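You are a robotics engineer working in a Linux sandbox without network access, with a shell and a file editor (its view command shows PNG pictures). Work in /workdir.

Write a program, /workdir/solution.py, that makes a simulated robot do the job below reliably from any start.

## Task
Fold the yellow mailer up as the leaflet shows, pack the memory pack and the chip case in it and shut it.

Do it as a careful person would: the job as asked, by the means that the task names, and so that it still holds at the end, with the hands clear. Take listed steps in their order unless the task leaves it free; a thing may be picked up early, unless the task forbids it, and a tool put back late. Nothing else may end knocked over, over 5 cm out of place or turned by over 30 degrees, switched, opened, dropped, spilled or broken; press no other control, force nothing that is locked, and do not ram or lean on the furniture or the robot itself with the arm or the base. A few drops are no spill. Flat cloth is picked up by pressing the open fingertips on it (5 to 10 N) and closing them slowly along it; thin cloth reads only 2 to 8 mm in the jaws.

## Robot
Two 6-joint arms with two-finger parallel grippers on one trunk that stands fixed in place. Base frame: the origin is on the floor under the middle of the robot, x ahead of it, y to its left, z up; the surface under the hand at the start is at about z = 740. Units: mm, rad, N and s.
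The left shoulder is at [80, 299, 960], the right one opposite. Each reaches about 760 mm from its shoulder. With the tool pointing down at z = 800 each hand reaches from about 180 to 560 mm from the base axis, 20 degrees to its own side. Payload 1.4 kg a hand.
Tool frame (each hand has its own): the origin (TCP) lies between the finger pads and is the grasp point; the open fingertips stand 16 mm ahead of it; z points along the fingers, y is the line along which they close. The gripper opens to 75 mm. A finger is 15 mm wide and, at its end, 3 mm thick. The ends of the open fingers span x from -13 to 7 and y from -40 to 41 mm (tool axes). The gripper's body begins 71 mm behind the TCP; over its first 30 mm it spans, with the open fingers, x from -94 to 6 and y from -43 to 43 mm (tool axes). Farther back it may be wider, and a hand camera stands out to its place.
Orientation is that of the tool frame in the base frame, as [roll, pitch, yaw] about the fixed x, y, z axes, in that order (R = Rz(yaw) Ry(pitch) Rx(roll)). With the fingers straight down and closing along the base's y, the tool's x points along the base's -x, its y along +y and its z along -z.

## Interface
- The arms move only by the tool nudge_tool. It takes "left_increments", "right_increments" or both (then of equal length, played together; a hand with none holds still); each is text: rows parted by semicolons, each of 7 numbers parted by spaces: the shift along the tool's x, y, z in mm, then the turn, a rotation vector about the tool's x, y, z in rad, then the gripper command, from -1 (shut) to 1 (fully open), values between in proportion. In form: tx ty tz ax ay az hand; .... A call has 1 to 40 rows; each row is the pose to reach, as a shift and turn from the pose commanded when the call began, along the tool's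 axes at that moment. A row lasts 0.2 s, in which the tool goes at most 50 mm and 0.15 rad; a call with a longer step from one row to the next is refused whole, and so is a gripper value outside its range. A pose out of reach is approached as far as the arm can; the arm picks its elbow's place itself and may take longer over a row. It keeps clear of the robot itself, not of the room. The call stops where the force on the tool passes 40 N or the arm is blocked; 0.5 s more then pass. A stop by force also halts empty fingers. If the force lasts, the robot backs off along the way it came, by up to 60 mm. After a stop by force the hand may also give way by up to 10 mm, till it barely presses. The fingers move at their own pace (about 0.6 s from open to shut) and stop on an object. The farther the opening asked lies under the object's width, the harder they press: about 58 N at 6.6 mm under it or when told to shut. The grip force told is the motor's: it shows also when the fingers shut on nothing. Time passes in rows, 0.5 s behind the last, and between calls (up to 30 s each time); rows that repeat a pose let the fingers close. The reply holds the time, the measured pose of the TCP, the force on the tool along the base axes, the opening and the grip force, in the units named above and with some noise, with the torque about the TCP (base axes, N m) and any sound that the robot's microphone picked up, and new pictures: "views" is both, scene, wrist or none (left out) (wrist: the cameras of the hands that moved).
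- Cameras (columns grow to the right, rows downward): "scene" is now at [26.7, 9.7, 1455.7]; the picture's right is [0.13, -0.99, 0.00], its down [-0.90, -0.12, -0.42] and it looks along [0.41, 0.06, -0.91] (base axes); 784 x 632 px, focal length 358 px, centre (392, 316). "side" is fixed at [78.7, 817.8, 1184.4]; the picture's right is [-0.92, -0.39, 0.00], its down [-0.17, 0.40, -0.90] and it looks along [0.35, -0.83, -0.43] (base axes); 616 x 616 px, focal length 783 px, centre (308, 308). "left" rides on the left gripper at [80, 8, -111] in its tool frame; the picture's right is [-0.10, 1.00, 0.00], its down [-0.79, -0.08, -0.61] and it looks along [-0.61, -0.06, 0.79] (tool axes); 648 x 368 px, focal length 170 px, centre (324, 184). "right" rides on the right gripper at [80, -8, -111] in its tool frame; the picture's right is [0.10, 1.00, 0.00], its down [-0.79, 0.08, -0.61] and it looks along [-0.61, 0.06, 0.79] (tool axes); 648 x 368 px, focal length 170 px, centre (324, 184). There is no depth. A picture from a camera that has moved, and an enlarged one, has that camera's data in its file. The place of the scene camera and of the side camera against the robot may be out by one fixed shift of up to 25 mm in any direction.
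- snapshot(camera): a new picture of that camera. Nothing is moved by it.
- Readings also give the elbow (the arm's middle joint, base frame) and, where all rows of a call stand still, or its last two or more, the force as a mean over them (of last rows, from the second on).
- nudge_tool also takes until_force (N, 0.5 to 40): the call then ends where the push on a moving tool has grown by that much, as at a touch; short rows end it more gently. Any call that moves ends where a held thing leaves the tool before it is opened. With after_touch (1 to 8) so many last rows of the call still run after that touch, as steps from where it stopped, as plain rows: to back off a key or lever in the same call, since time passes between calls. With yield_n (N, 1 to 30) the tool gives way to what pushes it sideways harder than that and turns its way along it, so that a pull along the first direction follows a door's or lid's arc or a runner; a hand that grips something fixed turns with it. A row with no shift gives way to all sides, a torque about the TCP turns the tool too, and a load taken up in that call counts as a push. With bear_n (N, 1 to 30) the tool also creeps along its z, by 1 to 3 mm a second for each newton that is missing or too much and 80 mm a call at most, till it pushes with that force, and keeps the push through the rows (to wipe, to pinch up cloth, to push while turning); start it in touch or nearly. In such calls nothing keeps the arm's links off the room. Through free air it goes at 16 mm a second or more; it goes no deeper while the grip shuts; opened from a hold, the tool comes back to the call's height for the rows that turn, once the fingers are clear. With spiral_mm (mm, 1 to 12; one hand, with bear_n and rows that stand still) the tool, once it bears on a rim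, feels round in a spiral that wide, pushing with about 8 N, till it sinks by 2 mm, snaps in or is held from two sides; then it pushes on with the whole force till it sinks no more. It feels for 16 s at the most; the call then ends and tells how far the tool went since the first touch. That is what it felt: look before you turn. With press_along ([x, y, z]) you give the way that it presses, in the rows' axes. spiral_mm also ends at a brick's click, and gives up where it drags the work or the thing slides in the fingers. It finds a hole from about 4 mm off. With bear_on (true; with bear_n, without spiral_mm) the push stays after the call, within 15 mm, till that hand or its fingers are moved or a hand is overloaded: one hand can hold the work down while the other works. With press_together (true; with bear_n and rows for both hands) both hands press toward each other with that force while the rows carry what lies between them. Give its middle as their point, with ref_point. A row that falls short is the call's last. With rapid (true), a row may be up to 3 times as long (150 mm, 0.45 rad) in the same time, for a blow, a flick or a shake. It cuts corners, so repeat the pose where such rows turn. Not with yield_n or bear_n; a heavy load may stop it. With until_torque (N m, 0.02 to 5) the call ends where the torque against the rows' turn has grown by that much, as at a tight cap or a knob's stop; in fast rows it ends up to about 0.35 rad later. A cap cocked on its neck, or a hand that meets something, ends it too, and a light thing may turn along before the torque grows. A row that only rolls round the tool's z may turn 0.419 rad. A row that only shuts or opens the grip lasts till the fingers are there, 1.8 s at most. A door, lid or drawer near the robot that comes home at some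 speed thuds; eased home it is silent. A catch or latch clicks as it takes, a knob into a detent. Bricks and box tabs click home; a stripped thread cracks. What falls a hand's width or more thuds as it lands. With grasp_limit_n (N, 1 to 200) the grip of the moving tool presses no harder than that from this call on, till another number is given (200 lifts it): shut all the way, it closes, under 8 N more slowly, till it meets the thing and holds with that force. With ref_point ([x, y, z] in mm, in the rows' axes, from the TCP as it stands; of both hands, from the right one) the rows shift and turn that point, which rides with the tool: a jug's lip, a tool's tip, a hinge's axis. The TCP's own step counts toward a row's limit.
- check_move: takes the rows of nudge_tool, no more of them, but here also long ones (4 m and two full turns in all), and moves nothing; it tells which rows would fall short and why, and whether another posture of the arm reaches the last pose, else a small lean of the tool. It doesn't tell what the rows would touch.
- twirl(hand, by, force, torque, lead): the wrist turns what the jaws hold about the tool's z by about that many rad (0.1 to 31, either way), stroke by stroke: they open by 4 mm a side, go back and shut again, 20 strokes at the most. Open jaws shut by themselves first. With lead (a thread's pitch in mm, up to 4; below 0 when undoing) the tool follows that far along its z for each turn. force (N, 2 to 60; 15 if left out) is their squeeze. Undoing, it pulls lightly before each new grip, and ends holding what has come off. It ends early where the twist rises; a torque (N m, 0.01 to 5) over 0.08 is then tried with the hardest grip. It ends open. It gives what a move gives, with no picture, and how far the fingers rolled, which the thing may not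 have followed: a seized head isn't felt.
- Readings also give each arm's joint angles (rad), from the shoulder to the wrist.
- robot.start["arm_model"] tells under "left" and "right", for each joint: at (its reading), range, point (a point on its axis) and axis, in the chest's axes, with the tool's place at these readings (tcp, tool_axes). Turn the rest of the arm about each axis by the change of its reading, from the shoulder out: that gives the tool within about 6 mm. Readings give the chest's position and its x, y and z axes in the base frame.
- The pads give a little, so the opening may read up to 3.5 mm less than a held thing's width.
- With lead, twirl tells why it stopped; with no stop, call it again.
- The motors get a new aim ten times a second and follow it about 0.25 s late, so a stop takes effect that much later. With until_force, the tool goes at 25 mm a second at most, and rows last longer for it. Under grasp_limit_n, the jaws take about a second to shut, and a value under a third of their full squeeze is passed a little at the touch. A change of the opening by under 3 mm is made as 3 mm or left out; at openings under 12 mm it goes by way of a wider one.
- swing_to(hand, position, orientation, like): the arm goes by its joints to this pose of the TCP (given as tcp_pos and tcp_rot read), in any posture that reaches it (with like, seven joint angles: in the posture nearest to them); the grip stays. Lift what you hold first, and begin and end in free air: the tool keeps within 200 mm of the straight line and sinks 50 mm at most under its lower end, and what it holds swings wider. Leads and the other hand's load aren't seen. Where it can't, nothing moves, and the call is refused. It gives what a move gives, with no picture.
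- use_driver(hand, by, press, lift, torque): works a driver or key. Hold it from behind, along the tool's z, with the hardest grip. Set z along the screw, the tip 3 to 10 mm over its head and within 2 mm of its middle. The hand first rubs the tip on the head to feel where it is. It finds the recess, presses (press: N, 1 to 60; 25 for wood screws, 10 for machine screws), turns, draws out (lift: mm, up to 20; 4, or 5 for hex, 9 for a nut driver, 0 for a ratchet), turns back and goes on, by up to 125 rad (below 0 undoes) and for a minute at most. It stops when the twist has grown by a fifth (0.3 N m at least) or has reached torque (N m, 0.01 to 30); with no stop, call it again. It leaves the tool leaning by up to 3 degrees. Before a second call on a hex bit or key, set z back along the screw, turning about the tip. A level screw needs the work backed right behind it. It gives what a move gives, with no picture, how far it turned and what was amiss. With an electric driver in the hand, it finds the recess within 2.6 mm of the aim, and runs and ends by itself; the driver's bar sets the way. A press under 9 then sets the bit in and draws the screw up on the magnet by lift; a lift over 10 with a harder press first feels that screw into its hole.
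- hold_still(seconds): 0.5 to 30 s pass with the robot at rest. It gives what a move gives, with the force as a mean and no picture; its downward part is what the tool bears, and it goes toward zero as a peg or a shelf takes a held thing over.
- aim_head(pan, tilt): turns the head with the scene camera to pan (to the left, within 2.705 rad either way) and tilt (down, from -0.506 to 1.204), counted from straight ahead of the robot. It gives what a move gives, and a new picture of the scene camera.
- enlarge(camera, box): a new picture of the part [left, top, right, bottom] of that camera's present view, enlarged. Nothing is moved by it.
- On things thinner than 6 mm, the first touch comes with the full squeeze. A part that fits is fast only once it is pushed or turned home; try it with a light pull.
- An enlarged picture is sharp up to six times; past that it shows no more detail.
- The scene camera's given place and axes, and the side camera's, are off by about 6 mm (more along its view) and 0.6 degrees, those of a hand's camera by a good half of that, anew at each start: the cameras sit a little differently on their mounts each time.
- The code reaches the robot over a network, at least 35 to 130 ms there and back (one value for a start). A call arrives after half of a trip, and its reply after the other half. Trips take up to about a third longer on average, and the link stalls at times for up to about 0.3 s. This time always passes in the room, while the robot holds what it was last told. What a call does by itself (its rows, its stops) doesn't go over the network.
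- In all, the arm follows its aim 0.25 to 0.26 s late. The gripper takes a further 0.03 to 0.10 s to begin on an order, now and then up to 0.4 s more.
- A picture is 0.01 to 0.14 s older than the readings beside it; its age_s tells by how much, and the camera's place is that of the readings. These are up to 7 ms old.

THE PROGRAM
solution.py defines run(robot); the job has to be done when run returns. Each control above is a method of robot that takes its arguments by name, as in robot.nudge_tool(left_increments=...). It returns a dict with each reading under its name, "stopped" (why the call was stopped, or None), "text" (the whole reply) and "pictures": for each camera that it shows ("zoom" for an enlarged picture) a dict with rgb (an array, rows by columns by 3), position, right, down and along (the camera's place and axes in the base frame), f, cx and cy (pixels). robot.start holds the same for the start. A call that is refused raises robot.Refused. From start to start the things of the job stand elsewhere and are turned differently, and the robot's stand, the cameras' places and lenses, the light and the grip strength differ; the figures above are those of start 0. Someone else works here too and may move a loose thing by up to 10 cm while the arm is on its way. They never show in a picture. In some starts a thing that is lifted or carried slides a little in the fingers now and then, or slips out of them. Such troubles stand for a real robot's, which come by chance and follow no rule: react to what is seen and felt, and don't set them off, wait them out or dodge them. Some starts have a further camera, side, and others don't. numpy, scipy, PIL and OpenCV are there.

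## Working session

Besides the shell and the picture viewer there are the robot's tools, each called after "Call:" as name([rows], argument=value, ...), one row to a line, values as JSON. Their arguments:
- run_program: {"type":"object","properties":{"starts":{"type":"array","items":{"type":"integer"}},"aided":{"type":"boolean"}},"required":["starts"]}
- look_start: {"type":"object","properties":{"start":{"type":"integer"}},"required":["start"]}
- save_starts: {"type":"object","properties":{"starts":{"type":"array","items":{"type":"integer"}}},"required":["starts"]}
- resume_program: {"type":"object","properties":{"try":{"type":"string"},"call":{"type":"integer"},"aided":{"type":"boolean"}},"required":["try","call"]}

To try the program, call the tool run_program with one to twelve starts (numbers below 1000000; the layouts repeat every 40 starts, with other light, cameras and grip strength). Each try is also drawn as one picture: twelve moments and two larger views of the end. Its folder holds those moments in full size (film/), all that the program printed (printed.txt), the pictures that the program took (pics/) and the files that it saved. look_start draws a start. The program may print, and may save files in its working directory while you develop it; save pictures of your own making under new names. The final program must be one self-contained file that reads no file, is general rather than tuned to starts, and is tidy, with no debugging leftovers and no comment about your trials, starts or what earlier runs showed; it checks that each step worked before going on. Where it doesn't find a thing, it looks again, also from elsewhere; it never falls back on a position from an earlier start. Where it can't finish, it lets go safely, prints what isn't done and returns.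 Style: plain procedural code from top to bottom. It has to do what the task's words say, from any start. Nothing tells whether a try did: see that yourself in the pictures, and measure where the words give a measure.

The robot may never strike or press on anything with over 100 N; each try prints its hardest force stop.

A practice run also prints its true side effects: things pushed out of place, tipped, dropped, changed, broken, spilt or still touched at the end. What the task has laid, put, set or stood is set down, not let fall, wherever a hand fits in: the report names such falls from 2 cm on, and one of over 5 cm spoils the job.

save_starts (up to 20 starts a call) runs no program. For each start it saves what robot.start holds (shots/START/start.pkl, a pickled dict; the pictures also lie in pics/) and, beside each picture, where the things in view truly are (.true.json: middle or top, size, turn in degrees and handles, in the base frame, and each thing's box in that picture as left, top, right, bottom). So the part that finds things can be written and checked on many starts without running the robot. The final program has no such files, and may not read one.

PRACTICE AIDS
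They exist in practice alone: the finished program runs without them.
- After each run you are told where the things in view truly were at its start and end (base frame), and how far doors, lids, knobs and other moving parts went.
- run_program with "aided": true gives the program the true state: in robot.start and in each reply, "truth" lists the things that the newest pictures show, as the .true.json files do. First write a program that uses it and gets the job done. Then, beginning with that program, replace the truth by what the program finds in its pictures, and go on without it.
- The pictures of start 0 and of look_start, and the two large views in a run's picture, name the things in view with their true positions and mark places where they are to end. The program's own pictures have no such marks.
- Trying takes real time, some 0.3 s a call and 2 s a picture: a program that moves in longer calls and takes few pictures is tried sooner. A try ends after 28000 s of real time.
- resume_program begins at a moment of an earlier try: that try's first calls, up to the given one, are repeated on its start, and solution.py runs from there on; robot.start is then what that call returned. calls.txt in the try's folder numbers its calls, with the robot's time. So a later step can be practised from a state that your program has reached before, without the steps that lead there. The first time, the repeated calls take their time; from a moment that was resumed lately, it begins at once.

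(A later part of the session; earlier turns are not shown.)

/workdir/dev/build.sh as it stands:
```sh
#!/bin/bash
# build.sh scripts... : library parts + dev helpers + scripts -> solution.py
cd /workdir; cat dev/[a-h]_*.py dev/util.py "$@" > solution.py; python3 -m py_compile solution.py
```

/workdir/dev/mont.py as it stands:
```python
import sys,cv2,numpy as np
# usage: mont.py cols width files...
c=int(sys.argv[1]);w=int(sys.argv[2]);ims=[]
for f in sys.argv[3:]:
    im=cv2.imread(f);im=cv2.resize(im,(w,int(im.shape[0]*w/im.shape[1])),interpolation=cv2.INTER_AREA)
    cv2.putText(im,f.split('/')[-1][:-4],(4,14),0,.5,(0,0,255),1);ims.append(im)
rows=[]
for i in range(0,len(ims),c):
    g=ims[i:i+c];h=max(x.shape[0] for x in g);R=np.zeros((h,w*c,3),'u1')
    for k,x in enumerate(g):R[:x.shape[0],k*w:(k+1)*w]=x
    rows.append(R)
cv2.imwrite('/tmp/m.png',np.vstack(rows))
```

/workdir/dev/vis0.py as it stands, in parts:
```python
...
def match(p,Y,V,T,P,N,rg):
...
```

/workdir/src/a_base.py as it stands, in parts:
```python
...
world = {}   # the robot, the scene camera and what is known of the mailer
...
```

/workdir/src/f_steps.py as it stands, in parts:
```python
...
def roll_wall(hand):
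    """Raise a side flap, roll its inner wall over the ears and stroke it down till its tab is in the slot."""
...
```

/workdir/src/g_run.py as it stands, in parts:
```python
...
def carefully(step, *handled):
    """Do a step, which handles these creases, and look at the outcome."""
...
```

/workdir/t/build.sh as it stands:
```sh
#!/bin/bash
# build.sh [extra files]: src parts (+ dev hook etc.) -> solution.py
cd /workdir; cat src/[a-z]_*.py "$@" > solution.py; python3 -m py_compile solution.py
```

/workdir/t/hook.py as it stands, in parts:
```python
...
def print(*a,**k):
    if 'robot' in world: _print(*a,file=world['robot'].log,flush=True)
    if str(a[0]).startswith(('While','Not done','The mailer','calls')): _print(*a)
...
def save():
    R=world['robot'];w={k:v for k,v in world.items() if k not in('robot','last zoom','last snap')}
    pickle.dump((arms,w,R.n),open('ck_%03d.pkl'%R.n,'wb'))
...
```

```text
truly, at the end (base frame, mm): yellow mailer middle [388.0, -1.0, 741.0], turned -91.0 degrees; memory pack middle [394.0, -2.0, 751.0], turned 87.0 degrees; yellow mailer inside top [392.0, -1.0, 743.0], turned -91.0 degrees; chip case middle [397.0, 0.0, 767.0], turned -2.0 degrees; yellow mailer right wall top middle [386.0, -88.0, 800.0], turned to 92.9 degrees (shut 90.0, open 0.0); yellow mailer left wall top middle [390.0, 87.0, 800.0], turned to 93.8 degrees (shut 90.0, open 0.0); yellow mailer right front ear middle [356.0, -87.0, 770.0], turned to 89.4 degrees (shut 90.0, open 0.0); yellow mailer left front ear middle [361.0, 88.0, 770.0], turned to 89.4 degrees (shut 90.0, open 0.0); yellow mailer right outer wall middle [386.0, -92.0, 771.0], turned to 89.5 degrees (shut 90.0, open 0.0); yellow mailer left outer wall middle [390.0, 90.0, 771.0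], turned to 89.5 degrees (shut 90.0, open 0.0); yellow mailer right inner wall middle [386.0, -84.0, 771.0], turned to 86.4 degrees (shut 90.0, open 0.0); yellow mailer right lid wing middle [387.0, -80.0, 777.0], turned to 89.0 degrees (shut 90.0, open 0.0); yellow mailer left inner wall middle [390.0, 83.0, 771.0], turned to 85.5 degrees (shut 90.0, open 0.0); yellow mailer left lid wing middle [391.0, 79.0, 777.0], turned to 89.0 degrees (shut 90.0, open 0.0); yellow mailer right back ear middle [414.0, -89.0, 769.0], turned to 89.5 degrees (shut 90.0, open 0.0); yellow mailer left back ear middle [418.0, 86.0, 769.0], turned to 89.5 degrees (shut 90.0, open 0.0)
truly, parts that move: yellow mailer left inner wall turns from 90 (shut) to 0 (open) degrees: -0 at the start, -0 to 110.8 on the way, 85.5 at the end; yellow mailer left wall top turns from 90 (shut) to 0 (open) degrees: -0 at the start, -0 to 94.8 on the way, 93.8 at the end; yellow mailer front wall turns from 90 (shut) to 0 (open) degrees: 0 at the start, -4.7 to 146.3 on the way, 89.2 at the end; yellow mailer left outer wall turns from 90 (shut) to 0 (open) degrees: -0 at the start, -0.1 to 90.5 on the way, 89.5 at the end; yellow mailer left front ear turns from 90 (shut) to 0 (open) degrees: -0 at the start, -21.5 to 158.5 on the way, 89.4 at the end; yellow mailer right front ear turns from 90 (shut) to 0 (open) degrees: -0 at the start, -21.5 to 155.5 on the way, 89.4 at the end; yellow mailer left back ear turns from 90 (shut) to 0 (open) degrees: 0 at the start, -34 to 161.7 on the way, 89.5 at the end; yellow mailer right outer wall turns from 90 (shut) to 0 (open) degrees: -0 at the start, -0.1 to 90.4 on the way, 89.5 at the end
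The mailer is folded, packed and shut.

start 147: the program ran to its end; ended at 1151 s after 540 calls; force stops 1, the hardest at 40 N; side effects: none; picture: runs/114_start147/film.png
truly, at the start (base frame, mm): yellow mailer middle [357.0, 89.0, 741.0], turned -107.0 degrees; memory pack middle [404.0, 425.0, 748.0], turned -83.0 degrees; yellow mailer inside top [361.0, 88.0, 743.0], turned -107.0 degrees; chip case middle [474.0, -203.0, 748.0], turned 35.0 degrees; yellow mailer left front ear middle [314.0, 217.0, 741.0], turned to -0.0 degrees (shut 90.0, open 0.0); yellow mailer left outer wall middle [393.0, 204.0, 741.0], turned to -0.0 degrees (shut 90.0, open 0.0); yellow mailer left wall top middle [402.0, 236.0, 741.0], turned to -0.0 degrees (shut 90.0, open 0.0); yellow mailer left inner wall middle [412.0, 266.0, 741.0], turned to -0.0 degrees (shut 90.0, open 0.0); yellow mailer right wall top middle [313.0, -58.0, 741.0], turned to -0.0 degrees (shut 90.0, open 0.0); yellow mailer right inner wall middle [303.0, -88.0, 741.0], turned to -0.0 degrees (shut 90.0, open 0.0); yellow mailer right outer wall middle [322.0, -26.0, 741.0], turned to -0.0 degrees (shut 90.0, open 0.0); yellow mailer right front ear middle [249.0, 7.0, 741.0], turned to -0.0 degrees (shut 90.0, open 0.0); yellow mailer front wall middle [280.0, 113.0, 741.0], turned to 0.0 degrees (shut 90.0, open 0.0); yellow mailer left back ear middle [466.0, 171.0, 741.0], turned to 0.0 degrees (shut 90.0, open 0.0); yellow mailer right back ear middle [401.0, -39.0, 741.0], turned to 0.0 degrees (shut 90.0, open 0.0); yellow mailer back wall middle [435.0, 65.0, 741.0], turned to -0.0 degrees (shut 90.0, open 0.0)
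truly, at the end (base frame, mm): yellow mailer middle [389.0, 6.0, 741.0], turned -92.0 degrees; memory pack middle [398.0, 4.0, 751.0], turned 89.0 degrees; yellow mailer inside top [393.0, 6.0, 743.0], turned -92.0 degrees; chip case middle [392.0, 9.0, 767.0], turned 0.0 degrees; yellow mailer left wall top middle [392.0, 93.0, 800.0], turned to 93.8 degrees (shut 90.0, open 0.0); yellow mailer left front ear middle [362.0, 94.0, 770.0], turned to 89.4 degrees (shut 90.0, open 0.0); yellow mailer right wall top middle [385.0, -82.0, 800.0], turned to 92.7 degrees (shut 90.0, open 0.0); yellow mailer right front ear middle [356.0, -81.0, 770.0], turned to 89.4 degrees (shut 90.0, open 0.0); yellow mailer left outer wall middle [392.0, 97.0, 771.0], turned to 89.5 degrees (shut 90.0, open 0.0); yellow mailer right outer wall middle [385.0, -85.0, 771.0], turned to 89.5 degrees (shut 90.0, open 0.0); yellow mailer left inner wall middle [392.0, 90.0, 771.0], turned to 85.5 degrees (shut 90.0, open 0.0); yellow mailer left lid wing middle [393.0, 86.0, 777.0], turned to 89.0 degrees (shut 90.0, open 0.0); yellow mailer right inner wall middle [386.0, -78.0, 772.0], turned to 86.6 degrees (shut 90.0, open 0.0); yellow mailer right lid wing middle [387.0, -73.0, 777.0], turned to 91.2 degrees (shut 90.0, open 0.0); yellow mailer left back ear middle [420.0, 92.0, 769.0], turned to 89.5 degrees (shut 90.0, open 0.0); yellow mailer right back ear middle [414.0, -83.0, 769.0], turned to 89.5 degrees (shut 90.0, open 0.0)
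truly, parts that move: yellow mailer left front ear turns from 90 (shut) to 0 (open) degrees: -0 at the start, -22.6 to 159.9 on the way, 89.4 at the end; yellow mailer left outer wall turns from 90 (shut) to 0 (open) degrees: -0 at the start, -0.1 to 90.5 on the way, 89.5 at the end; yellow mailer left wall top turns from 90 (shut) to 0 (open) degrees: -0 at the start, -0 to 94.7 on the way, 93.8 at the end; yellow mailer left inner wall turns from 90 (shut) to 0 (open) degrees: -0 at the start, -0.1 to 108.6 on the way, 85.5 at the end; yellow mailer right wall top turns from 90 (shut) to 0 (open) degrees: -0 at the start, -0.3 to 93.4 on the way, 92.7 at the end; yellow mailer right inner wall turns from 90 (shut) to 0 (open) degrees: -0 at the start, -0.1 to 107.8 on the way, 86.6 at the end; yellow mailer right outer wall turns from 90 (shut) to 0 (open) degrees: -0 at the start, -0.2 to 90.5 on the way, 89.5 at the end; yellow mailer right front ear turns from 90 (shut) to 0 (open) degrees: -0 at the start, -22.6 to 154.6 on the way, 89.4 at the end
While trying to slide the mailer to the middle: the arms were stopped (stopped in row 9 (right hand): the force on the tool passed its limit at 40 N (the readings are from after the stop); the commanded pose is now the measured one).
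The mailer is folded, packed and shut.
```

```bash
cd /workdir
ls runs/114_start141/pics | tail -12; for s in 134 135; do ls runs/114_start$s/pics | grep zoom | grep png | tr '\n' ' ' | sed 's/_zoom.png//g'; echo; done; cat t/mont.py
```

```text
348_zoom.json
348_zoom.png
361_zoom.json
361_zoom.png
398_zoom.json
398_zoom.png
416_zoom.json
416_zoom.png
454_zoom.json
454_zoom.png
488_zoom.json
488_zoom.png
005 027 028 030 033 059 060 076 092 106 145 164 191 219 245 272 289 299 340 368 378 416 428 431 454 455 458 483 484 516 545 562 587 613 
006 028 029 033 040 069 070 071 087 102 116 154 173 200 227 254 273 299 325 342 352 390 424 453 465 491 504 507 531 532 535 556 557 587 618 635 662 
# mont.py RUN idx... : montage of zoom pictures by index in the run's pics (negative ok); optional crop=l,t,r,b
import sys,glob
from PIL import Image,ImageDraw
fs=sorted(glob.glob('/workdir/runs/%s*/pics/*.png'%sys.argv[1]));a=[x for x in sys.argv[2:] if '=' not in x];o=dict(x.split('=') for x in sys.argv[2:] if '=' in x)
ims=[Image.open(fs[int(i)]) for i in a]
if 'crop' in o: ims=[im.crop(eval(o['crop'])) for im in ims]
c=int(o.get('c',3));w=1500//c;h=w*ims[0].size[1]//ims[0].size[0];W=Image.new('RGB',(w*c,h*((len(ims)+c-1)//c)))
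for k,im in enumerate(ims): im=im.resize((w,h),Image.LANCZOS);ImageDraw.Draw(im).text((4,4),a[k],fill='red');W.paste(im,(w*(k%c),h*(k//c)))
W.save('/tmp/m.png');print(len(fs))
```

```bash
cd /workdir && cat > t/pz.py <<'E'
# pz.py RUN:idx ... : montage of zoom pictures by their number; c=columns
import sys,glob
from PIL import Image,ImageDraw
a=[x for x in sys.argv[1:] if '=' not in x];o=dict(x.split('=') for x in sys.argv[1:] if '=' in x);ims=[]
for x in a:
    if ':' in x: r,x=x.split(':')
    im=Image.open(glob.glob('/workdir/runs/%s/pics/%03d_*.png'%(r,int(x)))[0]);w,h=im.size
    if 'crop' in o: l,t,rr,b=eval(o['crop']);im=im.crop((int(l*w),int(t*h),int(rr*w),int(b*h)))
    ims.append((r[-3:]+':'+x,im))
c=int(o.get('c',3));w=1500//c;h=w*ims[0][1].size[1]//ims[0][1].size[0];W=Image.new('RGB',(w*c,h*((len(ims)+c-1)//c)))
for k,(t,im) in enumerate(ims): im=im.resize((w,h),Image.LANCZOS);ImageDraw.Draw(im).text((4,4),t,fill='red');W.paste(im,(w*(k%c),h*(k//c)))
W.save('/tmp/m.png')
E
ls runs/114_start141/pics | grep zoom | grep png | tr '\n' ' ' | sed 's/_zoom.png//g'; python3 t/pz.py 114_start141:348 361 398 416 454 488 crop=0.1,0.3,0.95,0.95
```

```text
006 028 029 031 034 058 059 075 115 134 162 190 218 245 262 272 310 348 361 398 416 454 488 
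```

View /tmp/m.png

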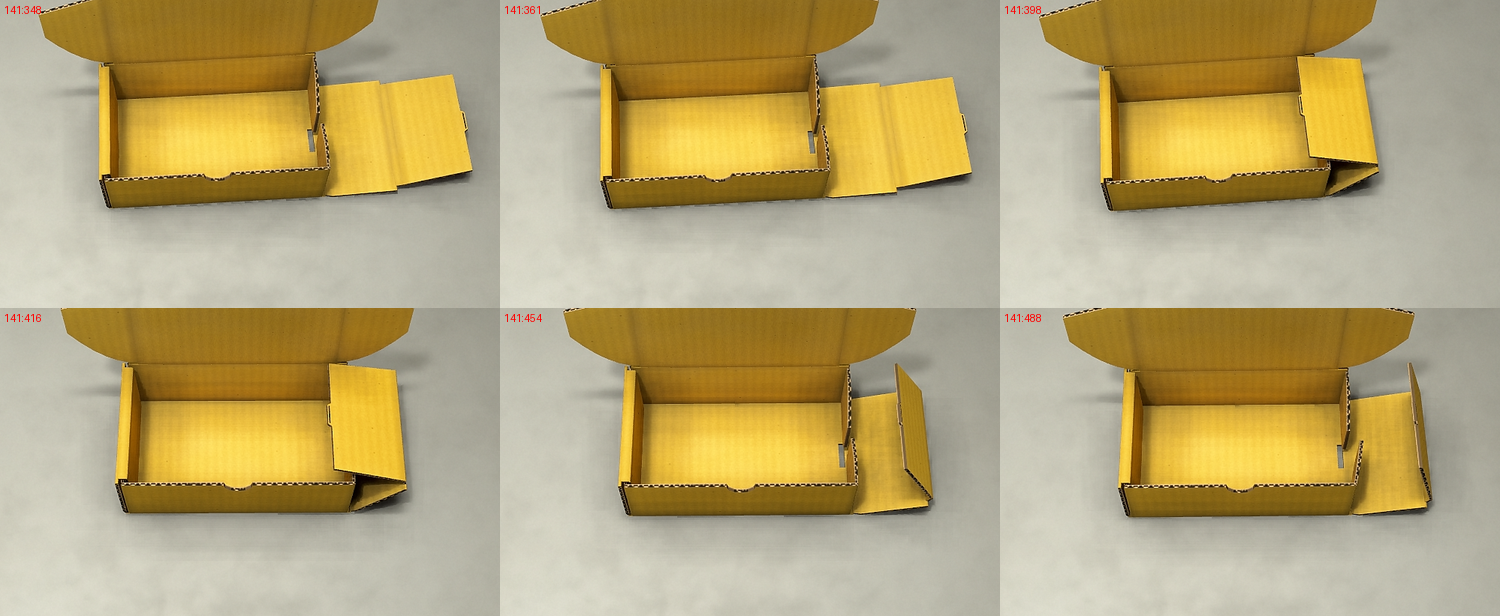

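```bash
cd /workdir && python3 t/pz.py 114_start141:190 245 262 272 310 114_start134:299 340 368 516 545 562 587 114_start135:299 325 342 352 390 424 453 465 crop=0.08,0.35,0.95,0.92 c=4
```

```text
(no output)
```

View /tmp/m.png

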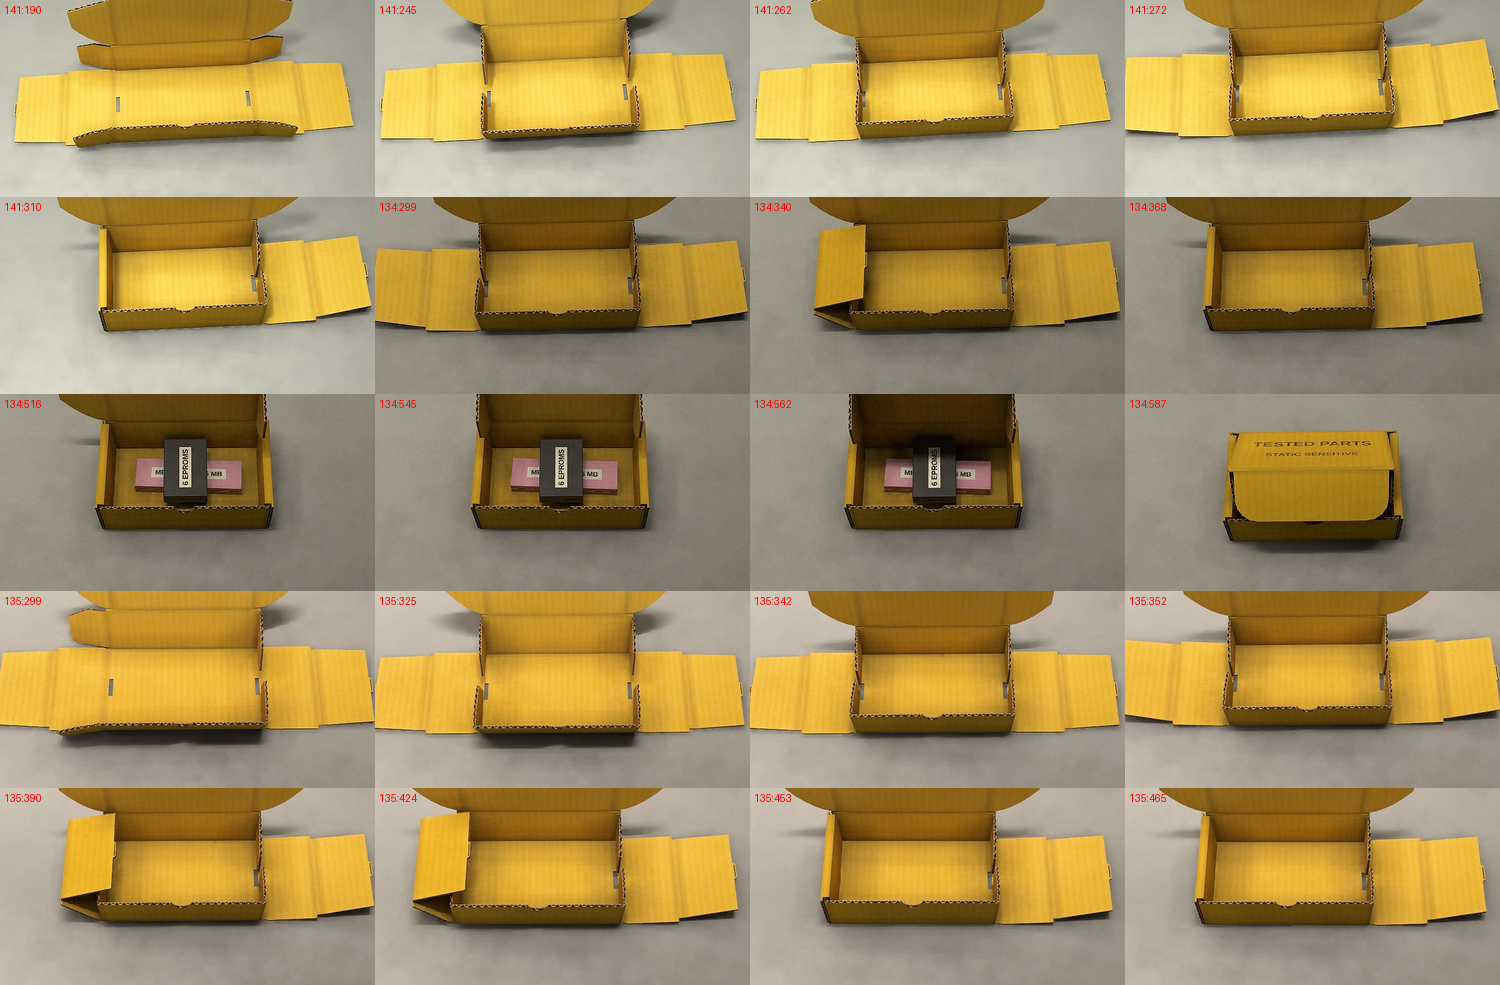

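```bash
cd /workdir && grep "^L" runs/113_start93/log.txt | grep -B1 -m1 "roll the left" | cut -c1-120; grep "^L" runs/113_start85/log.txt | grep -B1 -m1 "roll the right" | cut -c1-120; cat t/tr.py; cat > /tmp/c.py <<'E'
def _s():
    world['doing']='roll';carefully(lambda:roll_wall('left'),'front','back','left outer','left top','left inner')
CFG.update(resume='113_start93/ck_255.pkl',script=_s,trace=['roll_wall'],zoom=((-85,0,45),75),only=['left','front'])
E
ls runs/113_start93/ck_2*
```

```text
L255 572s [lift the side flaps] [383.3   0.3] -88.1 moved [-0.  -1.2] -0.0 fr=83 ba=85 li=4 lfe=94 lbe=94 li=22 rfe=89 r
L292 652s [roll the left side wall] [384.5   1.3] -88.2 moved [-1.   1.3] -0.1 fr=83 ba=86 li=4 lfe=94 lbe=94 lo=55 lt=2
L305 690s [press the left side wall home] [384.8   0. ] -88.2 moved [-0.5 -0.2] -0.1 fr=87 ba=89 tu=2 lfe=91 lbe=94 lo=9
L344 768s [roll the right side wall] [385.3   0. ] -88.4 moved [0.  0.5] -0.2 fr=87 ba=89 tu=2 lfe=91 lbe=94 lo=90 lt=81
# compact view of a traced log
import sys,re,glob
d=sorted(glob.glob('/workdir/runs/*_start*'))[-1] if len(sys.argv)<2 else sys.argv[1]
t=open(d+'/log.txt').read()
t=re.sub(r'\n\s+(left|right) goal',lambda m:' '+m[1][0]+' g',t);t=re.sub(r'\n\s+Z\d+',' |',t);t=t.replace(' tilt 0','');t=re.sub(r' +',' ',t).replace('[ ','[').replace(' ]',']')
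print(d);print('\n'.join(l[:230] for l in t.split('\n')))
runs/113_start93/ck_206.pkl
runs/113_start93/ck_230.pkl
runs/113_start93/ck_246.pkl
runs/113_start93/ck_255.pkl
runs/113_start93/ck_292.pkl
```

```bash
cd /workdir && t/build.sh t/hook.py /tmp/c.py; for s in 85 93 87 86; do echo $s; grep -h "nudge" runs/113_start$s/calls.txt | head -0; grep "roll the\|lift the side" runs/113_start$s/log.txt | cut -c1-150; done
```

```text
85
L262 598s [lift the side flaps] [384.4  -1. ] -88.0 moved [0.3 1.5] 0.0 fr=83 ba=87 li=2 lfe=91 lbe=94 lt=4 li=14 rfe=90 rbe=92 rt=16 
L293 665s [roll the left side wall] [385.1  -0.5] -88.1 moved [-0.5  0.7] -0.1 fr=87 ba=89 lfe=91 lbe=94 lo=90 lt=82 li=98 rfe=90 rbe=92 rt=16 
L344 768s [roll the right side wall] [385.3   0. ] -88.4 moved [0.  0.5] -0.2 fr=87 ba=89 tu=2 lfe=91 lbe=94 lo=90 lt=81 li=98 rfe=90 rbe=92 ro=53 rt=
L372 828s [roll the right side wall] [386.3  -0.2] -87.9 moved [0.3 1. ] 0.5 fr=88 ba=90 tu=2 lfe=91 lbe=94 lo=90 lt=81 li=98 rfe=90 rbe=92 ro=89 rt=9
93
L255 572s [lift the side flaps] [383.3   0.3] -88.1 moved [-0.  -1.2] -0.0 fr=83 ba=85 li=4 lfe=94 lbe=94 li=22 rfe=89 rbe=91 rw=2 rt=17  ERR li:1
L292 652s [roll the left side wall] [384.5   1.3] -88.2 moved [-1.   1.3] -0.1 fr=83 ba=86 li=4 lfe=94 lbe=94 lo=55 lt=26 li=85 rfe=89 rbe=91 rw=2 rt=
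L319 714s [roll the left side wall] [385.5   1.3] -88.4 moved [0. 1.] -0.2 fr=87 ba=86 li=4 lfe=94 lbe=94 lo=90 lt=93 li=87 rfe=89 rbe=91 rw=3 rt=17 
L365 816s [roll the right side wall] [386.3   1.1] -88.3 moved [0.5 1. ] 0.2 fr=88 ba=88 li=4 tu=-3 lfe=94 lbe=94 lo=90 lt=93 li=87 rfe=89 rbe=91 rw=3
87
L260 579s [lift the side flaps] [383.3  -1. ] -88.1 moved [0.3 0.4] -0.1 fr=83 ba=85 li=4 lfe=91 lbe=94 lo=2 lt=14 li=4 rfe=90 rbe=92 rw=2 rt=13 
L290 643s [roll the left side wall] [384.1  -1. ] -88.4 moved [0.  0.7] -0.3 fr=87 ba=87 li=4 lfe=91 lbe=94 lo=90 lt=84 li=96 rfe=90 rbe=92 rw=2 rt=13
While trying to roll the right side wall: the arms were stopped (stopped in row 7 (right hand): the force on the tool passed its limit at 40 N (the re
L329 725s [roll the right side wall] [384.7  -0.1] -88.3 moved [0.3 1. ] 0.1 fr=87 ba=87 li=4 lfe=91 lbe=94 lo=90 lt=93 li=86 rfe=90 rbe=92 rw=2 ro=90
86
L231 529s [lift the side flaps] [383.6   2.8] -89.8 moved [0.  0.7] -0.1 fr=83 ba=86 li=2 lfe=91 lbe=94 lw=2 lt=6 li=13 rfe=89 rbe=91 ro=2 rt=16 
L267 601s [roll the left side wall] [384.1   3.5] -89.7 moved [-0.7  0.5] 0.1 fr=87 ba=88 li=2 lfe=91 lbe=94 lw=2 lo=90 lt=93 li=86 rfe=89 rbe=91 ro=2
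L315 701s [roll the right side wall] [385.6   2.9] -89.7 moved [1.2 1.5] 0.1 fr=88 ba=89 li=2 lfe=91 lbe=94 lo=90 lt=93 li=86 rfe=89 rbe=91 ro=90 rt=9
```

Call:
resume_program(try="113_start93", call=255, aided=true)

```text
start 93: the program ran to its end; ended at 635 s after 57 calls; force stops 0; side effects: none; picture: runs/115_start93/film.png
truly, at the start (base frame, mm): yellow mailer middle [433.0, -126.0, 741.0], turned -94.0 degrees; memory pack middle [420.0, 244.0, 748.0], turned 52.0 degrees; yellow mailer inside top [437.0, -127.0, 743.0], turned -94.0 degrees; chip case middle [498.0, -434.0, 748.0], turned -22.0 degrees; yellow mailer right inner wall middle [419.0, -311.0, 741.0], turned to -0.0 degrees (shut 90.0, open 0.0); yellow mailer right wall top middle [422.0, -279.0, 741.0], turned to -0.0 degrees (shut 90.0, open 0.0); yellow mailer right front ear middle [345.0, -230.0, 741.0], turned to -0.0 degrees (shut 90.0, open 0.0); yellow mailer right outer wall middle [424.0, -246.0, 741.0], turned to -0.0 degrees (shut 90.0, open 0.0)
truly, at the end (base frame, mm): yellow mailer middle [383.0, 4.0, 741.0], turned -89.0 degrees; memory pack middle [415.0, 372.0, 748.0], turned -1.0 degrees; yellow mailer inside top [387.0, 4.0, 743.0], turned -89.0 degrees; chip case middle [498.0, -434.0, 748.0], turned -22.0 degrees; yellow mailer right inner wall middle [386.0, -180.0, 757.0], turned to 1.0 degrees (shut 90.0, open 0.0); yellow mailer right wall top middle [386.0, -149.0, 748.0], turned to 8.3 degrees (shut 90.0, open 0.0); yellow mailer left lid wing middle [436.0, 106.0, 851.0], turned to -1.0 degrees (shut 90.0, open 0.0); yellow mailer left wall top middle [381.0, 91.0, 801.0], turned to 81.0 degrees (shut 90.0, open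 0.0); yellow mailer right front ear middle [355.0, -85.0, 770.0], turned to 88.7 degrees (shut 90.0, open 0.0); yellow mailer right lid wing middle [439.0, -96.0, 851.0], turned to 0.2 degrees (shut 90.0, open 0.0); yellow mailer right outer wall middle [385.0, -117.0, 745.0], turned to 5.9 degrees (shut 90.0, open 0.0); yellow mailer left front ear middle [351.0, 91.0, 770.0], turned to 89.4 degrees (shut 90.0, open 0.0); yellow mailer left outer wall middle [381.0, 95.0, 771.0], turned to 89.6 degrees (shut 90.0, open 0.0); yellow mailer left inner wall middle [381.0, 88.0, 773.0], turned to 98.2 degrees (shut 90.0, open 0.0); yellow mailer left back ear middle [411.0, 92.0, 770.0], turned to 89.4 degrees (shut 90.0, open 0.0); yellow mailer right back ear middle [414.0, -83.0, 770.0], turned to 90.1 degrees (shut 90.0, open 0.0)
truly, parts that move: yellow mailer right inner wall turns from 90 (shut) to 0 (open) degrees: -0 at the start, -0 to 14.3 on the way, 1 at the end; yellow mailer right wall top turns from 90 (shut) to 0 (open) degrees: -0 at the start, -0.5 to 24 on the way, 8.3 at the end; yellow mailer right front ear turns from 90 (shut) to 0 (open) degrees: -0 at the start, -22.4 to 155.3 on the way, 88.7 at the end; yellow mailer right outer wall turns from 90 (shut) to 0 (open) degrees: -0 at the start, -0.1 to 21.6 on the way, 5.9 at the end; yellow mailer front wall turns from 90 (shut) to 0 (open) degrees: 0 at the start, -4.4 to 146.6 on the way, 88.3 at the end; yellow mailer right back ear turns from 90 (shut) to 0 (open) degrees: 0 at the start, -36.4 to 157.9 on the way, 90.1 at the end; yellow mailer back wall turns from 90 (shut) to 0 (open) degrees: -0 at the start, -0.1 to 150.8 on the way, 88.4 at the end; yellow mailer right lid wing turns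 from 90 (shut) to 0 (open) degrees: 0 at the start, 0 to 0.3 on the way, 0.2 at the end
calls 312 clock 634.7 clicks 1
```

```bash
cd /workdir; python3 t/tr.py | cut -c1-200; ls runs/115_start93/pics | grep png | tr '\n' ' ' | sed 's/_zoom.png//g'
```

```text
/workdir/runs/115_start93
T258 roll_wall:1247 r g [206. -43. 131.4] is [205.3 -45.1 128.9] F [0. 0.6 3.1] gap 0.0 41.7 | [-0.3 -1.3] -0.0 lfe=92 lo=5 lt=9
T260 roll_wall:1247 r g [36. -13. 10.4] is [36.2 -12.8 10.2] F [4.3 -4.2 1.6] gap 0.0 42.6 | [-0.4 -1.3] -0.1 lfe=92 lo=5 lt=9
T262 roll_wall:1247 r g [36. -13. 1.4] is [36.8 -11.9 3.1] F [1.4 0.6 20.7] gap 0.0 42.7 | [-0.4 -1.3] -0.1 lfe=92 lo=5 lt=9
T264 roll_wall:1249 l g [-253.7 -12. 56.3] is [-255. -12.2 52.9] F [1.7 -6.1 2.] gap 0.0 42.1 | [-0.3 -1.3] -0.0 lfe=92 lo=5 lt=9
T266 roll_wall:1249 l g [-233.7 -12. 12.3] is [-234.2 -16.2 8.5] F [-1.3 -0.6 3.] gap 0.0 42.8 | [-0.4 -1.3] -0.1 lfe=92 lo=5 lt=9
T268 roll_wall:1250 l g [-114.5 -12. 105.5] is [-110.5 -13.9 108.1] F [-2. 1.1 -3.7] gap 0.0 42.5 | [-0.4 -1.3] -0.1 lfe=92 lo=70 lt=17 li=7
T270 roll_wall:1251 l g [-87.3 -14. 101.6] is [-83.4 -15.4 104.2] F [1.7 6.9 -0.9] gap 0.0 42.1 | [-0.4 -1.3] -0.1 lfe=92 lo=87 lt=15 li=5
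T272 roll_wall:1251 l g [-77.8 -14.8 95.5] is [-74.6 -16.5 97.4] F [-6. -5.2 0.5] gap 13.9 0.0 | [-0.4 -1.3] -0.1 lfe=92 lo=90 lt=24 li=11
T274 roll_wall:1251 l g [-75.4 -15.5 84.3] is [-69. -15.4 85.8] F [-4.2 -4.2 1.6] gap 32.2 0.1 | [-0.4 -1.3] -0.1 lfe=92 lo=90 lt=44 li=12
T276 roll_wall:1251 l g [-80. -15.6 72.2] is [-81. -15.9 69.5] F [-4.9 -2.5 2.2] gap 52.2 0.3 | [-0.4 -1.1] -0.1 lfe=92 lo=88 lt=69 li=11
T278 roll_wall:1251 l g [-82.5 -14.9 62.4] is [-88.4 -15.3 60.4] F [-4.2 -3.9 4.1] gap 55.1 0.3 | [-0.4 -1.1] -0.1 lfe=91 lo=81 lt=91 li=12
T280 roll_wall:1251 l g [-82.9 -14. 51.9] is [-89.8 -14.9 52.7] F [1.6 0.3 7.3] gap 52.2 0.4 | [-0.4 -0.9] -0.1 lfe=88 lo=81 lt=72 li=48
T282 roll_wall:1251 l g [-82.3 -14. 41.2] is [-95.4 -20.3 30.4] F [1.5 0.8 2.5] gap 44.4 1.3 | [-0.4 -0.9] -0.1 fr=85 lfe=89 lbe=89 lo=89 lt=85 li=75
T284 roll_wall:1262 l g [-87.4 -5. 20.] is [-82.3 -5.6 21.8] F [-2.2 -5.7 2.9] gap 41.5 0.7 | [-0.6 -0.9] -0.1 lfe=89 lbe=89 lo=88 lt=84 li=67
T286 roll_wall:1263 l g [-87.4 -5. 20.] is [-87. -4.1 21.9] F [-3.5 -5.5 5.5] gap 11.9 7.5 | [-0.4 -0.9] -0.1 lfe=90 lbe=91 lo=90 lt=69 li=107
T288 roll_wall:1264 l g [-87.4 -5. 20.] is [-87.1 -4. 21.9] F [-3.7 -5.6 4.8] gap 11.6 6.2 | [-0.4 -0.9] -0.1 lfe=90 lbe=91 lo=90 lt=69 li=107
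T290 roll_wall:1265 l g [-87.4 -5. 9.] is [-89.2 -11.5 4.3] F [0.8 -0.8 4.4] gap 9.0 20.0 | [-0.4 -0.7] -0.3 lfe=90 lbe=90 lo=90 lt=78 li=102
T292 roll_wall:1268 l g [-87.4 -5. 9.] is [-89.6 -11.7 4.8] F [0.3 -0.8 0.4] gap 20.0 0.0 | [-0.6 -0.7] -0.3 lfe=89 lbe=89 lo=90 lt=78 li=102
T294 roll_wall:1262 l g [-87.4 -5. 20.] is [-86.1 -5. 20.6] F [-0.2 0.1 -3.2] gap 16.8 0.1 | [-0.6 -0.7] -0.3 lfe=89 lbe=89 lo=90 lt=78 li=102
T296 roll_wall:1263 l g [-87.4 -5. 20.] is [-88.4 -5.2 20.8] F [-0.5 -0.5 -4.7] gap 11.0 0.1 | [-0.6 -0.7] -0.3 lfe=89 lbe=89 lo=90 lt=78 li=102
T298 roll_wall:1264 l g [-87.4 -5. 20.] is [-88.9 -5. 20.9] F [2.3 -0.2 0.5] gap 9.0 17.9 | [-0.6 -0.5] -0.3 lfe=90 lbe=90 lo=90 lt=78 li=102
 call 300 ['roll_wall'] ['heard: click']
T300 roll_wall:1265 l g [-87.4 -5. 9.] is [-87.8 -5.9 16.9] F [-2.4 -3.3 13.3] gap 9.0 18.1 | [-0.6 -0.5] -0.3 fr=88 lfe=90 lbe=90 lo=90 lt=82 li=99
T302 roll_wall:1269 l g [-87.4 -5. 9.] is [-88.2 -4.9 17.8] F [0.4 -0.5 0.2] gap 35.1 0.0 | [-0.6 -0.5] -0.3 fr=88 lfe=89 lbe=89 lo=90 lt=81 li=98
T304 roll_wall:1270 l g [-207.4 -15. 99.] is [-208.4 -14.6 101.2] F [3.1 4.7 0.1] gap 35.1 0.1 | [-1.3 -0.4] -0.3 fr=88 lfe=89 lbe=89 lo=90 lt=81 li=98
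T306 roll_wall:1270 l g [-389.5 -140.4 190.] is [-389.4 -140.4 191.2] F [1.5 -0.3 -3.3] gap 0.0 41.2 | [-1.2 -0.3] -0.1 fr=88 lfe=89 lbe=89 lo=90 lt=81 li=98
T308 roll_wall:1271 r g [236. -43. 131.4] is [236.7 -42.5 132.1] F [-1.7 -0.2 -4.1] gap 0.0 42.4 | [-1.3 -0.3] -0.0 fr=88 lfe=89 lbe=89 lo=90 lt=81 li=98
T310 roll_wall:1271 r g [380. -166. 190.] is [380.4 -165. 188.6] F [-1.9 -0.9 -4.3] gap 0.0 42.4 | [-1. -0.1] -0.0 fr=88 lfe=89 lbe=89 lo=90 lt=81 li=98
L312 634s [roll] [384.3 0.8] -88.2 moved [-0.5 1.] -0.1 fr=87 ba=87 li=3 lfe=94 lbe=94 lo=90 lt=87 li=92 rfe=89 rbe=91 rw=2 rt=17 
calls 312 clock 634.7 clicks 1

300 304 306 308 310 313 315 317 319 321 323 325 327 329 331 333 335 337 339 341 343 345 348 350 352 354 356 358 359 
```

```bash
cd /workdir && sed -i "s/trace=\['roll_wall'\]/trace=['x']/" /tmp/c.py && t/build.sh t/hook.py /tmp/c.py
```

```text
(no output)
```

Call:
resume_program(try="113_start93", call=255, aided=true)

```text
start 93: the program ran to its end; ended at 649 s after 35 calls; force stops 0; side effects: none; picture: runs/116_start93/film.png
truly, at the start (base frame, mm): yellow mailer middle [433.0, -126.0, 741.0], turned -94.0 degrees; memory pack middle [420.0, 244.0, 748.0], turned 52.0 degrees; yellow mailer inside top [437.0, -127.0, 743.0], turned -94.0 degrees; chip case middle [498.0, -434.0, 748.0], turned -22.0 degrees; yellow mailer right inner wall middle [419.0, -311.0, 741.0], turned to -0.0 degrees (shut 90.0, open 0.0); yellow mailer right wall top middle [422.0, -279.0, 741.0], turned to -0.0 degrees (shut 90.0, open 0.0); yellow mailer right front ear middle [345.0, -230.0, 741.0], turned to -0.0 degrees (shut 90.0, open 0.0); yellow mailer right outer wall middle [424.0, -246.0, 741.0], turned to -0.0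 degrees (shut 90.0, open 0.0)
truly, at the end (base frame, mm): yellow mailer middle [383.0, 4.0, 741.0], turned -89.0 degrees; memory pack middle [415.0, 372.0, 748.0], turned -1.0 degrees; yellow mailer inside top [387.0, 4.0, 743.0], turned -89.0 degrees; chip case middle [498.0, -434.0, 748.0], turned -22.0 degrees; yellow mailer right inner wall middle [386.0, -180.0, 757.0], turned to 1.0 degrees (shut 90.0, open 0.0); yellow mailer right wall top middle [386.0, -149.0, 748.0], turned to 8.3 degrees (shut 90.0, open 0.0); yellow mailer left lid wing middle [436.0, 106.0, 851.0], turned to -1.0 degrees (shut 90.0, open 0.0); yellow mailer left wall top middle [381.0, 91.0, 801.0], turned to 80.3 degrees (shut 90.0, open 0.0); yellow mailer right front ear middle [355.0, -85.0, 770.0], turned to 88.7 degrees (shut 90.0, open 0.0); yellow mailer left front ear middle [352.0, 91.0, 770.0], turned to 89.4 degrees (shut 90.0, open 0.0); yellow mailer right lid wing middle [439.0, -96.0, 851.0], turned to 0.2 degrees (shut 90.0, open 0.0); yellow mailer right outer wall middle [385.0, -117.0, 745.0], turned to 5.9 degrees (shut 90.0, open 0.0); yellow mailer left outer wall middle [381.0, 95.0, 771.0], turned to 89.6 degrees (shut 90.0, open 0.0); yellow mailer left inner wall middle [382.0, 88.0, 773.0], turned to 98.9 degrees (shut 90.0, open 0.0); yellow mailer left back ear middle [411.0, 92.0, 770.0], turned to 89.4 degrees (shut 90.0, open 0.0); yellow mailer right back ear middle [414.0, -83.0, 770.0], turned to 90.1 degrees (shut 90.0, open 0.0)
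truly, parts that move: yellow mailer right inner wall turns from 90 (shut) to 0 (open) degrees: -0 at the start, -0 to 1 on the way, 1 at the end; yellow mailer right wall top turns from 90 (shut) to 0 (open) degrees: -0 at the start, -0 to 8.4 on the way, 8.3 at the end; yellow mailer right front ear turns from 90 (shut) to 0 (open) degrees: -0 at the start, -0 to 88.7 on the way, 88.7 at the end; yellow mailer right outer wall turns from 90 (shut) to 0 (open) degrees: -0 at the start, -0 to 6 on the way, 5.9 at the end; yellow mailer left inner wall turns from 90 (shut) to 0 (open) degrees: 1 at the start, 1 to 110.7 on the way, 98.9 at the end; yellow mailer left wall top turns from 90 (shut) to 0 (open) degrees: 9 at the start, 9 to 90.8 on the way, 80.3 at the end; yellow mailer left lid wing turns from 90 (shut) to 0 (open) degrees: -1 at the start, -1 to -1 on the way, -1 at the end; yellow mailer left outer wall turns from 90 (shut) to 0 (open) degrees: 4.9 at the start, 4.9 to 90.5 on the way, 89.6 at the end
calls 290 clock 648.7 clicks 1
```

```bash
cd /workdir; python3 t/tr.py | cut -c1-160 | sed -n '7,34p'
```

```text
T263 roll_wall:1250 l g [-114.5 -12. 105.5] is [-110.3 -13.1 108.8] F [-1.9 0.8 -4.1] gap 0.0 42.5
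T264 roll_wall:1251 l g [-87.3 -14. 101.6] is [-83.8 -16.4 103.7] F [1.2 6.1 -1.] gap 0.0 42.1
T265 roll_wall:1251 l g [-77.8 -14.8 95.5] is [-74.6 -17.2 97.1] F [-5.9 -5. 1.] gap 13.9 0.0
T266 roll_wall:1251 l g [-75.4 -15.5 84.3] is [-68.5 -15.3 85.7] F [-4.1 -4.2 1.5] gap 32.2 0.2
T267 roll_wall:1251 l g [-80. -15.6 72.2] is [-81.1 -15.1 69.6] F [-5. -2.4 2.4] gap 52.2 0.3
T268 roll_wall:1251 l g [-82.5 -14.9 62.4] is [-88.5 -15.1 60.7] F [-4.2 -3.6 3.7] gap 55.1 0.3
T269 roll_wall:1251 l g [-82.9 -14. 51.9] is [-90. -13.9 53.] F [1.6 0.2 7.3] gap 52.2 0.3
T270 roll_wall:1251 l g [-82.3 -14. 41.2] is [-95.9 -20.6 30.4] F [2. 0.6 3.3] gap 44.4 1.1
T271 roll_wall:1262 l g [-87.4 -5. 20.] is [-81.2 -4.1 22.6] F [-1.9 -4.2 3.2] gap 41.5 0.4
T272 roll_wall:1263 l g [-87.4 -5. 20.] is [-87.1 -3. 22.6] F [-3.8 -5.1 4.5] gap 11.9 7.2
T273 roll_wall:1264 l g [-87.4 -5. 20.] is [-87.1 -2.9 22.6] F [-2.5 -5.1 4.7] gap 11.9 6.7
T274 roll_wall:1265 l g [-87.4 -5. 9.] is [-88.3 -11. 4.5] F [-0.6 -0.8 3.8] gap 9.3 6.6
T275 roll_wall:1268 l g [-87.4 -5. 9.] is [-88.4 -10.9 4.8] F [-0.2 0.6 0.8] gap 20.3 0.1
T276 roll_wall:1262 l g [-87.4 -5. 20.] is [-85.4 -5.4 21.4] F [-0. -1.1 -4.7] gap 17.1 0.1
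T277 roll_wall:1263 l g [-87.4 -5. 20.] is [-87.6 -5.8 21.3] F [-1.6 -1.3 -4.4] gap 10.4 0.8
T278 roll_wall:1264 l g [-87.4 -5. 20.] is [-88.6 -5.6 21.6] F [0. 0.7 -0.3] gap 8.7 37.4
T279 roll_wall:1265 l g [-87.4 -5. 9.] is [-87.9 -6.7 19.7] F [-1.8 -3.2 16.4] gap 8.7 36.6
T280 roll_wall:1268 l g [-87.4 -5. 9.] is [-88.2 -5.6 20.8] F [0.4 -0.5 0.2] gap 19.7 0.0
T281 roll_wall:1262 l g [-87.4 -5. 20.] is [-87.3 -2.9 22.6] F [-1.2 -1.6 -3.4] gap 15.7 0.1
T282 roll_wall:1263 l g [-87.4 -5. 20.] is [-88.2 -3.1 22.9] F [0.3 -0.9 0.5] gap 10.7 1.5
T283 roll_wall:1264 l g [-87.4 -5. 20.] is [-88.7 -3.1 22.9] F [-0.6 -0.4 0.3] gap 9.0 17.3
 call 284 ['roll_wall'] ['heard: click']
T284 roll_wall:1265 l g [-87.4 -5. 9.] is [-88.1 -3.4 18.3] F [-2.6 -3.5 13.9] gap 9.0 19.2
T285 roll_wall:1269 l g [-87.4 -5. 9.] is [-88.4 -3. 19.4] F [-0.4 -0.9 0.2] gap 35.1 0.1
T286 roll_wall:1270 l g [-207.4 -15. 99.] is [-208.3 -13. 101.] F [2.5 4.9 -0.1] gap 35.1 0.0
T287 roll_wall:1270 l g [-389.5 -140.4 190.] is [-390.1 -141.2 190.5] F [1.3 -0.7 -3.] gap 0.0 42.0
T288 roll_wall:1271 r g [236. -43. 131.4] is [235.5 -43. 132.9] F [-2.3 -0.3 -4.7] gap 0.0 42.4
T289 roll_wall:1271 r g [380. -166. 190.] is [381.3 -166.1 190.] F [-2.2 0.8 -3.7] gap 0.0 42.8
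```

```bash
cd /workdir && grep -A8 "^L255" runs/113_start93/log.txt | cut -c1-220 | head -8; grep -A8 "^L305" runs/113_start85/log.txt | cut -c1-220| head -6; echo; python3 - <<'E'
import glob,re
# calls per roll attempt, by outcome
for d in sorted(glob.glob('/workdir/runs/11[23]_*')):
    last=0;out=[];ev=''
    for l in open(d+'/log.txt'):
        if l.startswith('   call'): ev+='C' if 'click' in l else 'h' if 'held thing' in l else 'S'
        m=re.match(r'L(\d+) \S+ \[(.*?)\]',l)
        if m:
            n=int(m[1])
            if m[2].startswith(('roll','press')): out.append('%s%d%s'%(m[2][0],n-last,ev))
            last=n;ev=''
    print(d[-10:],*out)
E
awk '$1>=263 && $1<=292 {printf "%s:%s ", $1,$2}' runs/113_start93/calls.txt; echo;  awk '$1>=263 && $1<=292 {printf "%s:%s ", $1,$2}' runs/116_start93/calls.txt
```

```text
L255 572s [lift the side flaps] [383.3   0.3] -88.1 moved [-0.  -1.2] -0.0 fr=83 ba=85 li=4 lfe=94 lbe=94 li=22 rfe=89 rbe=91 rw=2 rt=17  ERR li:1
   call 277 ['roll_wall', 'grip'] ['stopped in row 4 (left hand): the held thing left the tool; the commanded pose is now the measured one']
L292 652s [roll the left side wall] [384.5   1.3] -88.2 moved [-1.   1.3] -0.1 fr=83 ba=86 li=4 lfe=94 lbe=94 lo=55 lt=26 li=85 rfe=89 rbe=91 rw=2 rt=17  ERR lt:46 li:65
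   call 313 ['roll_wall'] ['heard: click']
L319 714s [roll the left side wall] [385.5   1.3] -88.4 moved [0. 1.] -0.2 fr=87 ba=86 li=4 lfe=94 lbe=94 lo=90 lt=93 li=87 rfe=89 rbe=91 rw=3 rt=17 
L330 738s [press the left side wall home] [385.3   1.6] -88.5 moved [-0.3 -0.2] -0.1 fr=87 ba=86 li=4 lfe=94 lbe=94 lo=90 lt=93 li=87 rfe=89 rbe=91 rw=3 rt=17 
   call 359 ['roll_wall'] ['heard: click']
L365 816s [roll the right side wall] [386.3   1.1] -88.3 moved [0.5 1. ] 0.2 fr=88 ba=88 li=4 tu=-3 lfe=94 lbe=94 lo=90 lt=93 li=87 rfe=89 rbe=91 rw=3 ro=89 rt=93 ri=87 
L305 690s [press the left side wall home] [384.8   0. ] -88.2 moved [-0.5 -0.2] -0.1 fr=87 ba=89 tu=2 lfe=91 lbe=94 lo=90 lt=81 li=98 rfe=90 rbe=92 rt=16 
   call 322 ['roll_wall', 'grip'] ['stopped in row 2 (right hand): the held thing left the tool; the commanded pose is now the measured one']
   call 323 ['roll_wall', 'grip'] ['stopped in row 1 (right hand): the held thing left the tool; the commanded pose is now the measured one']
   call 334 ['roll_wall', 'grip'] ['stopped in row 4 (right hand): the held thing left the tool; the commanded pose is now the measured one']
L344 768s [roll the right side wall] [385.3   0. ] -88.4 moved [0.  0.5] -0.2 fr=87 ba=89 tu=2 lfe=91 lbe=94 lo=90 lt=81 li=98 rfe=90 rbe=92 ro=53 rt=41 ri=68 
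   call 360 ['roll_wall'] ['stopped in row 9 (right hand): the held thing left the tool; the commanded pose is now the measured one']

12_start40 r30C p12 r31hC p12
12_start41 r31hC p10 r36 p12C
12_start42 r28hS p11C r30C p12
12_start51 r31hC p12 r38hhhC p12
12_start65
12_start66 r26hC p12 r31hC p12
12_start73 r35C p12 r30C p12
12_start74 r36hC r36 p12 r35C p12
12_start75 r31hC p12 r31hC p11
12_start77 r37h r33hC p12 r32hhC p12
12_start78 r31hC p12 r35C p10
12_start79 r37h p9C r31hC p12
13_start65 r32hhC p12 r31hC p12
13_start74 r31hC p12 r36hC p12
13_start83 r30C p12 r38hh p12C
13_start84 r25C p12 r30C p12
13_start85 r31hC p12 r39hhh r28hC p9
13_start86 r36hC p12 r36hC p11
13_start87 r30C p12 r27S p12C
13_start88 r30C p12 r31hC p10
13_start89 r30C p12 r35C p12
13_start90 r26hC p12 r35C p11
13_start92 r36hC p12 r31hC p12
13_start93 r37h r27C p11 r35C p10
263:595.6 264:597.0 265:598.4 266:599.6 267:600.8 268:602.0 269:603.0 270:604.0 271:605.4 272:606.9 273:608.3 274:612.1 275:614.6 276:615.8 277:618.4 278:619.4 279:620.8 280:624.6 281:627.0 282:628.7 283:630.4 284:631.9 285:635.9 286:638.7 287:640.3 288:643.3 289:646.1 290:650.1 291:652.5 292:652.6 
263:590.4 264:591.8 265:593.4 266:594.6 267:596.0 268:597.2 269:598.1 270:599.2 271:600.6 272:602.2 273:603.6 274:607.5 275:609.5 276:610.6 277:612.2 278:614.0 279:617.9 280:620.7 281:621.9 282:628.1 283:629.7 284:633.5 285:636.3 286:639.4 287:642.1 288:646.3 289:648.7 290:648.7 
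```

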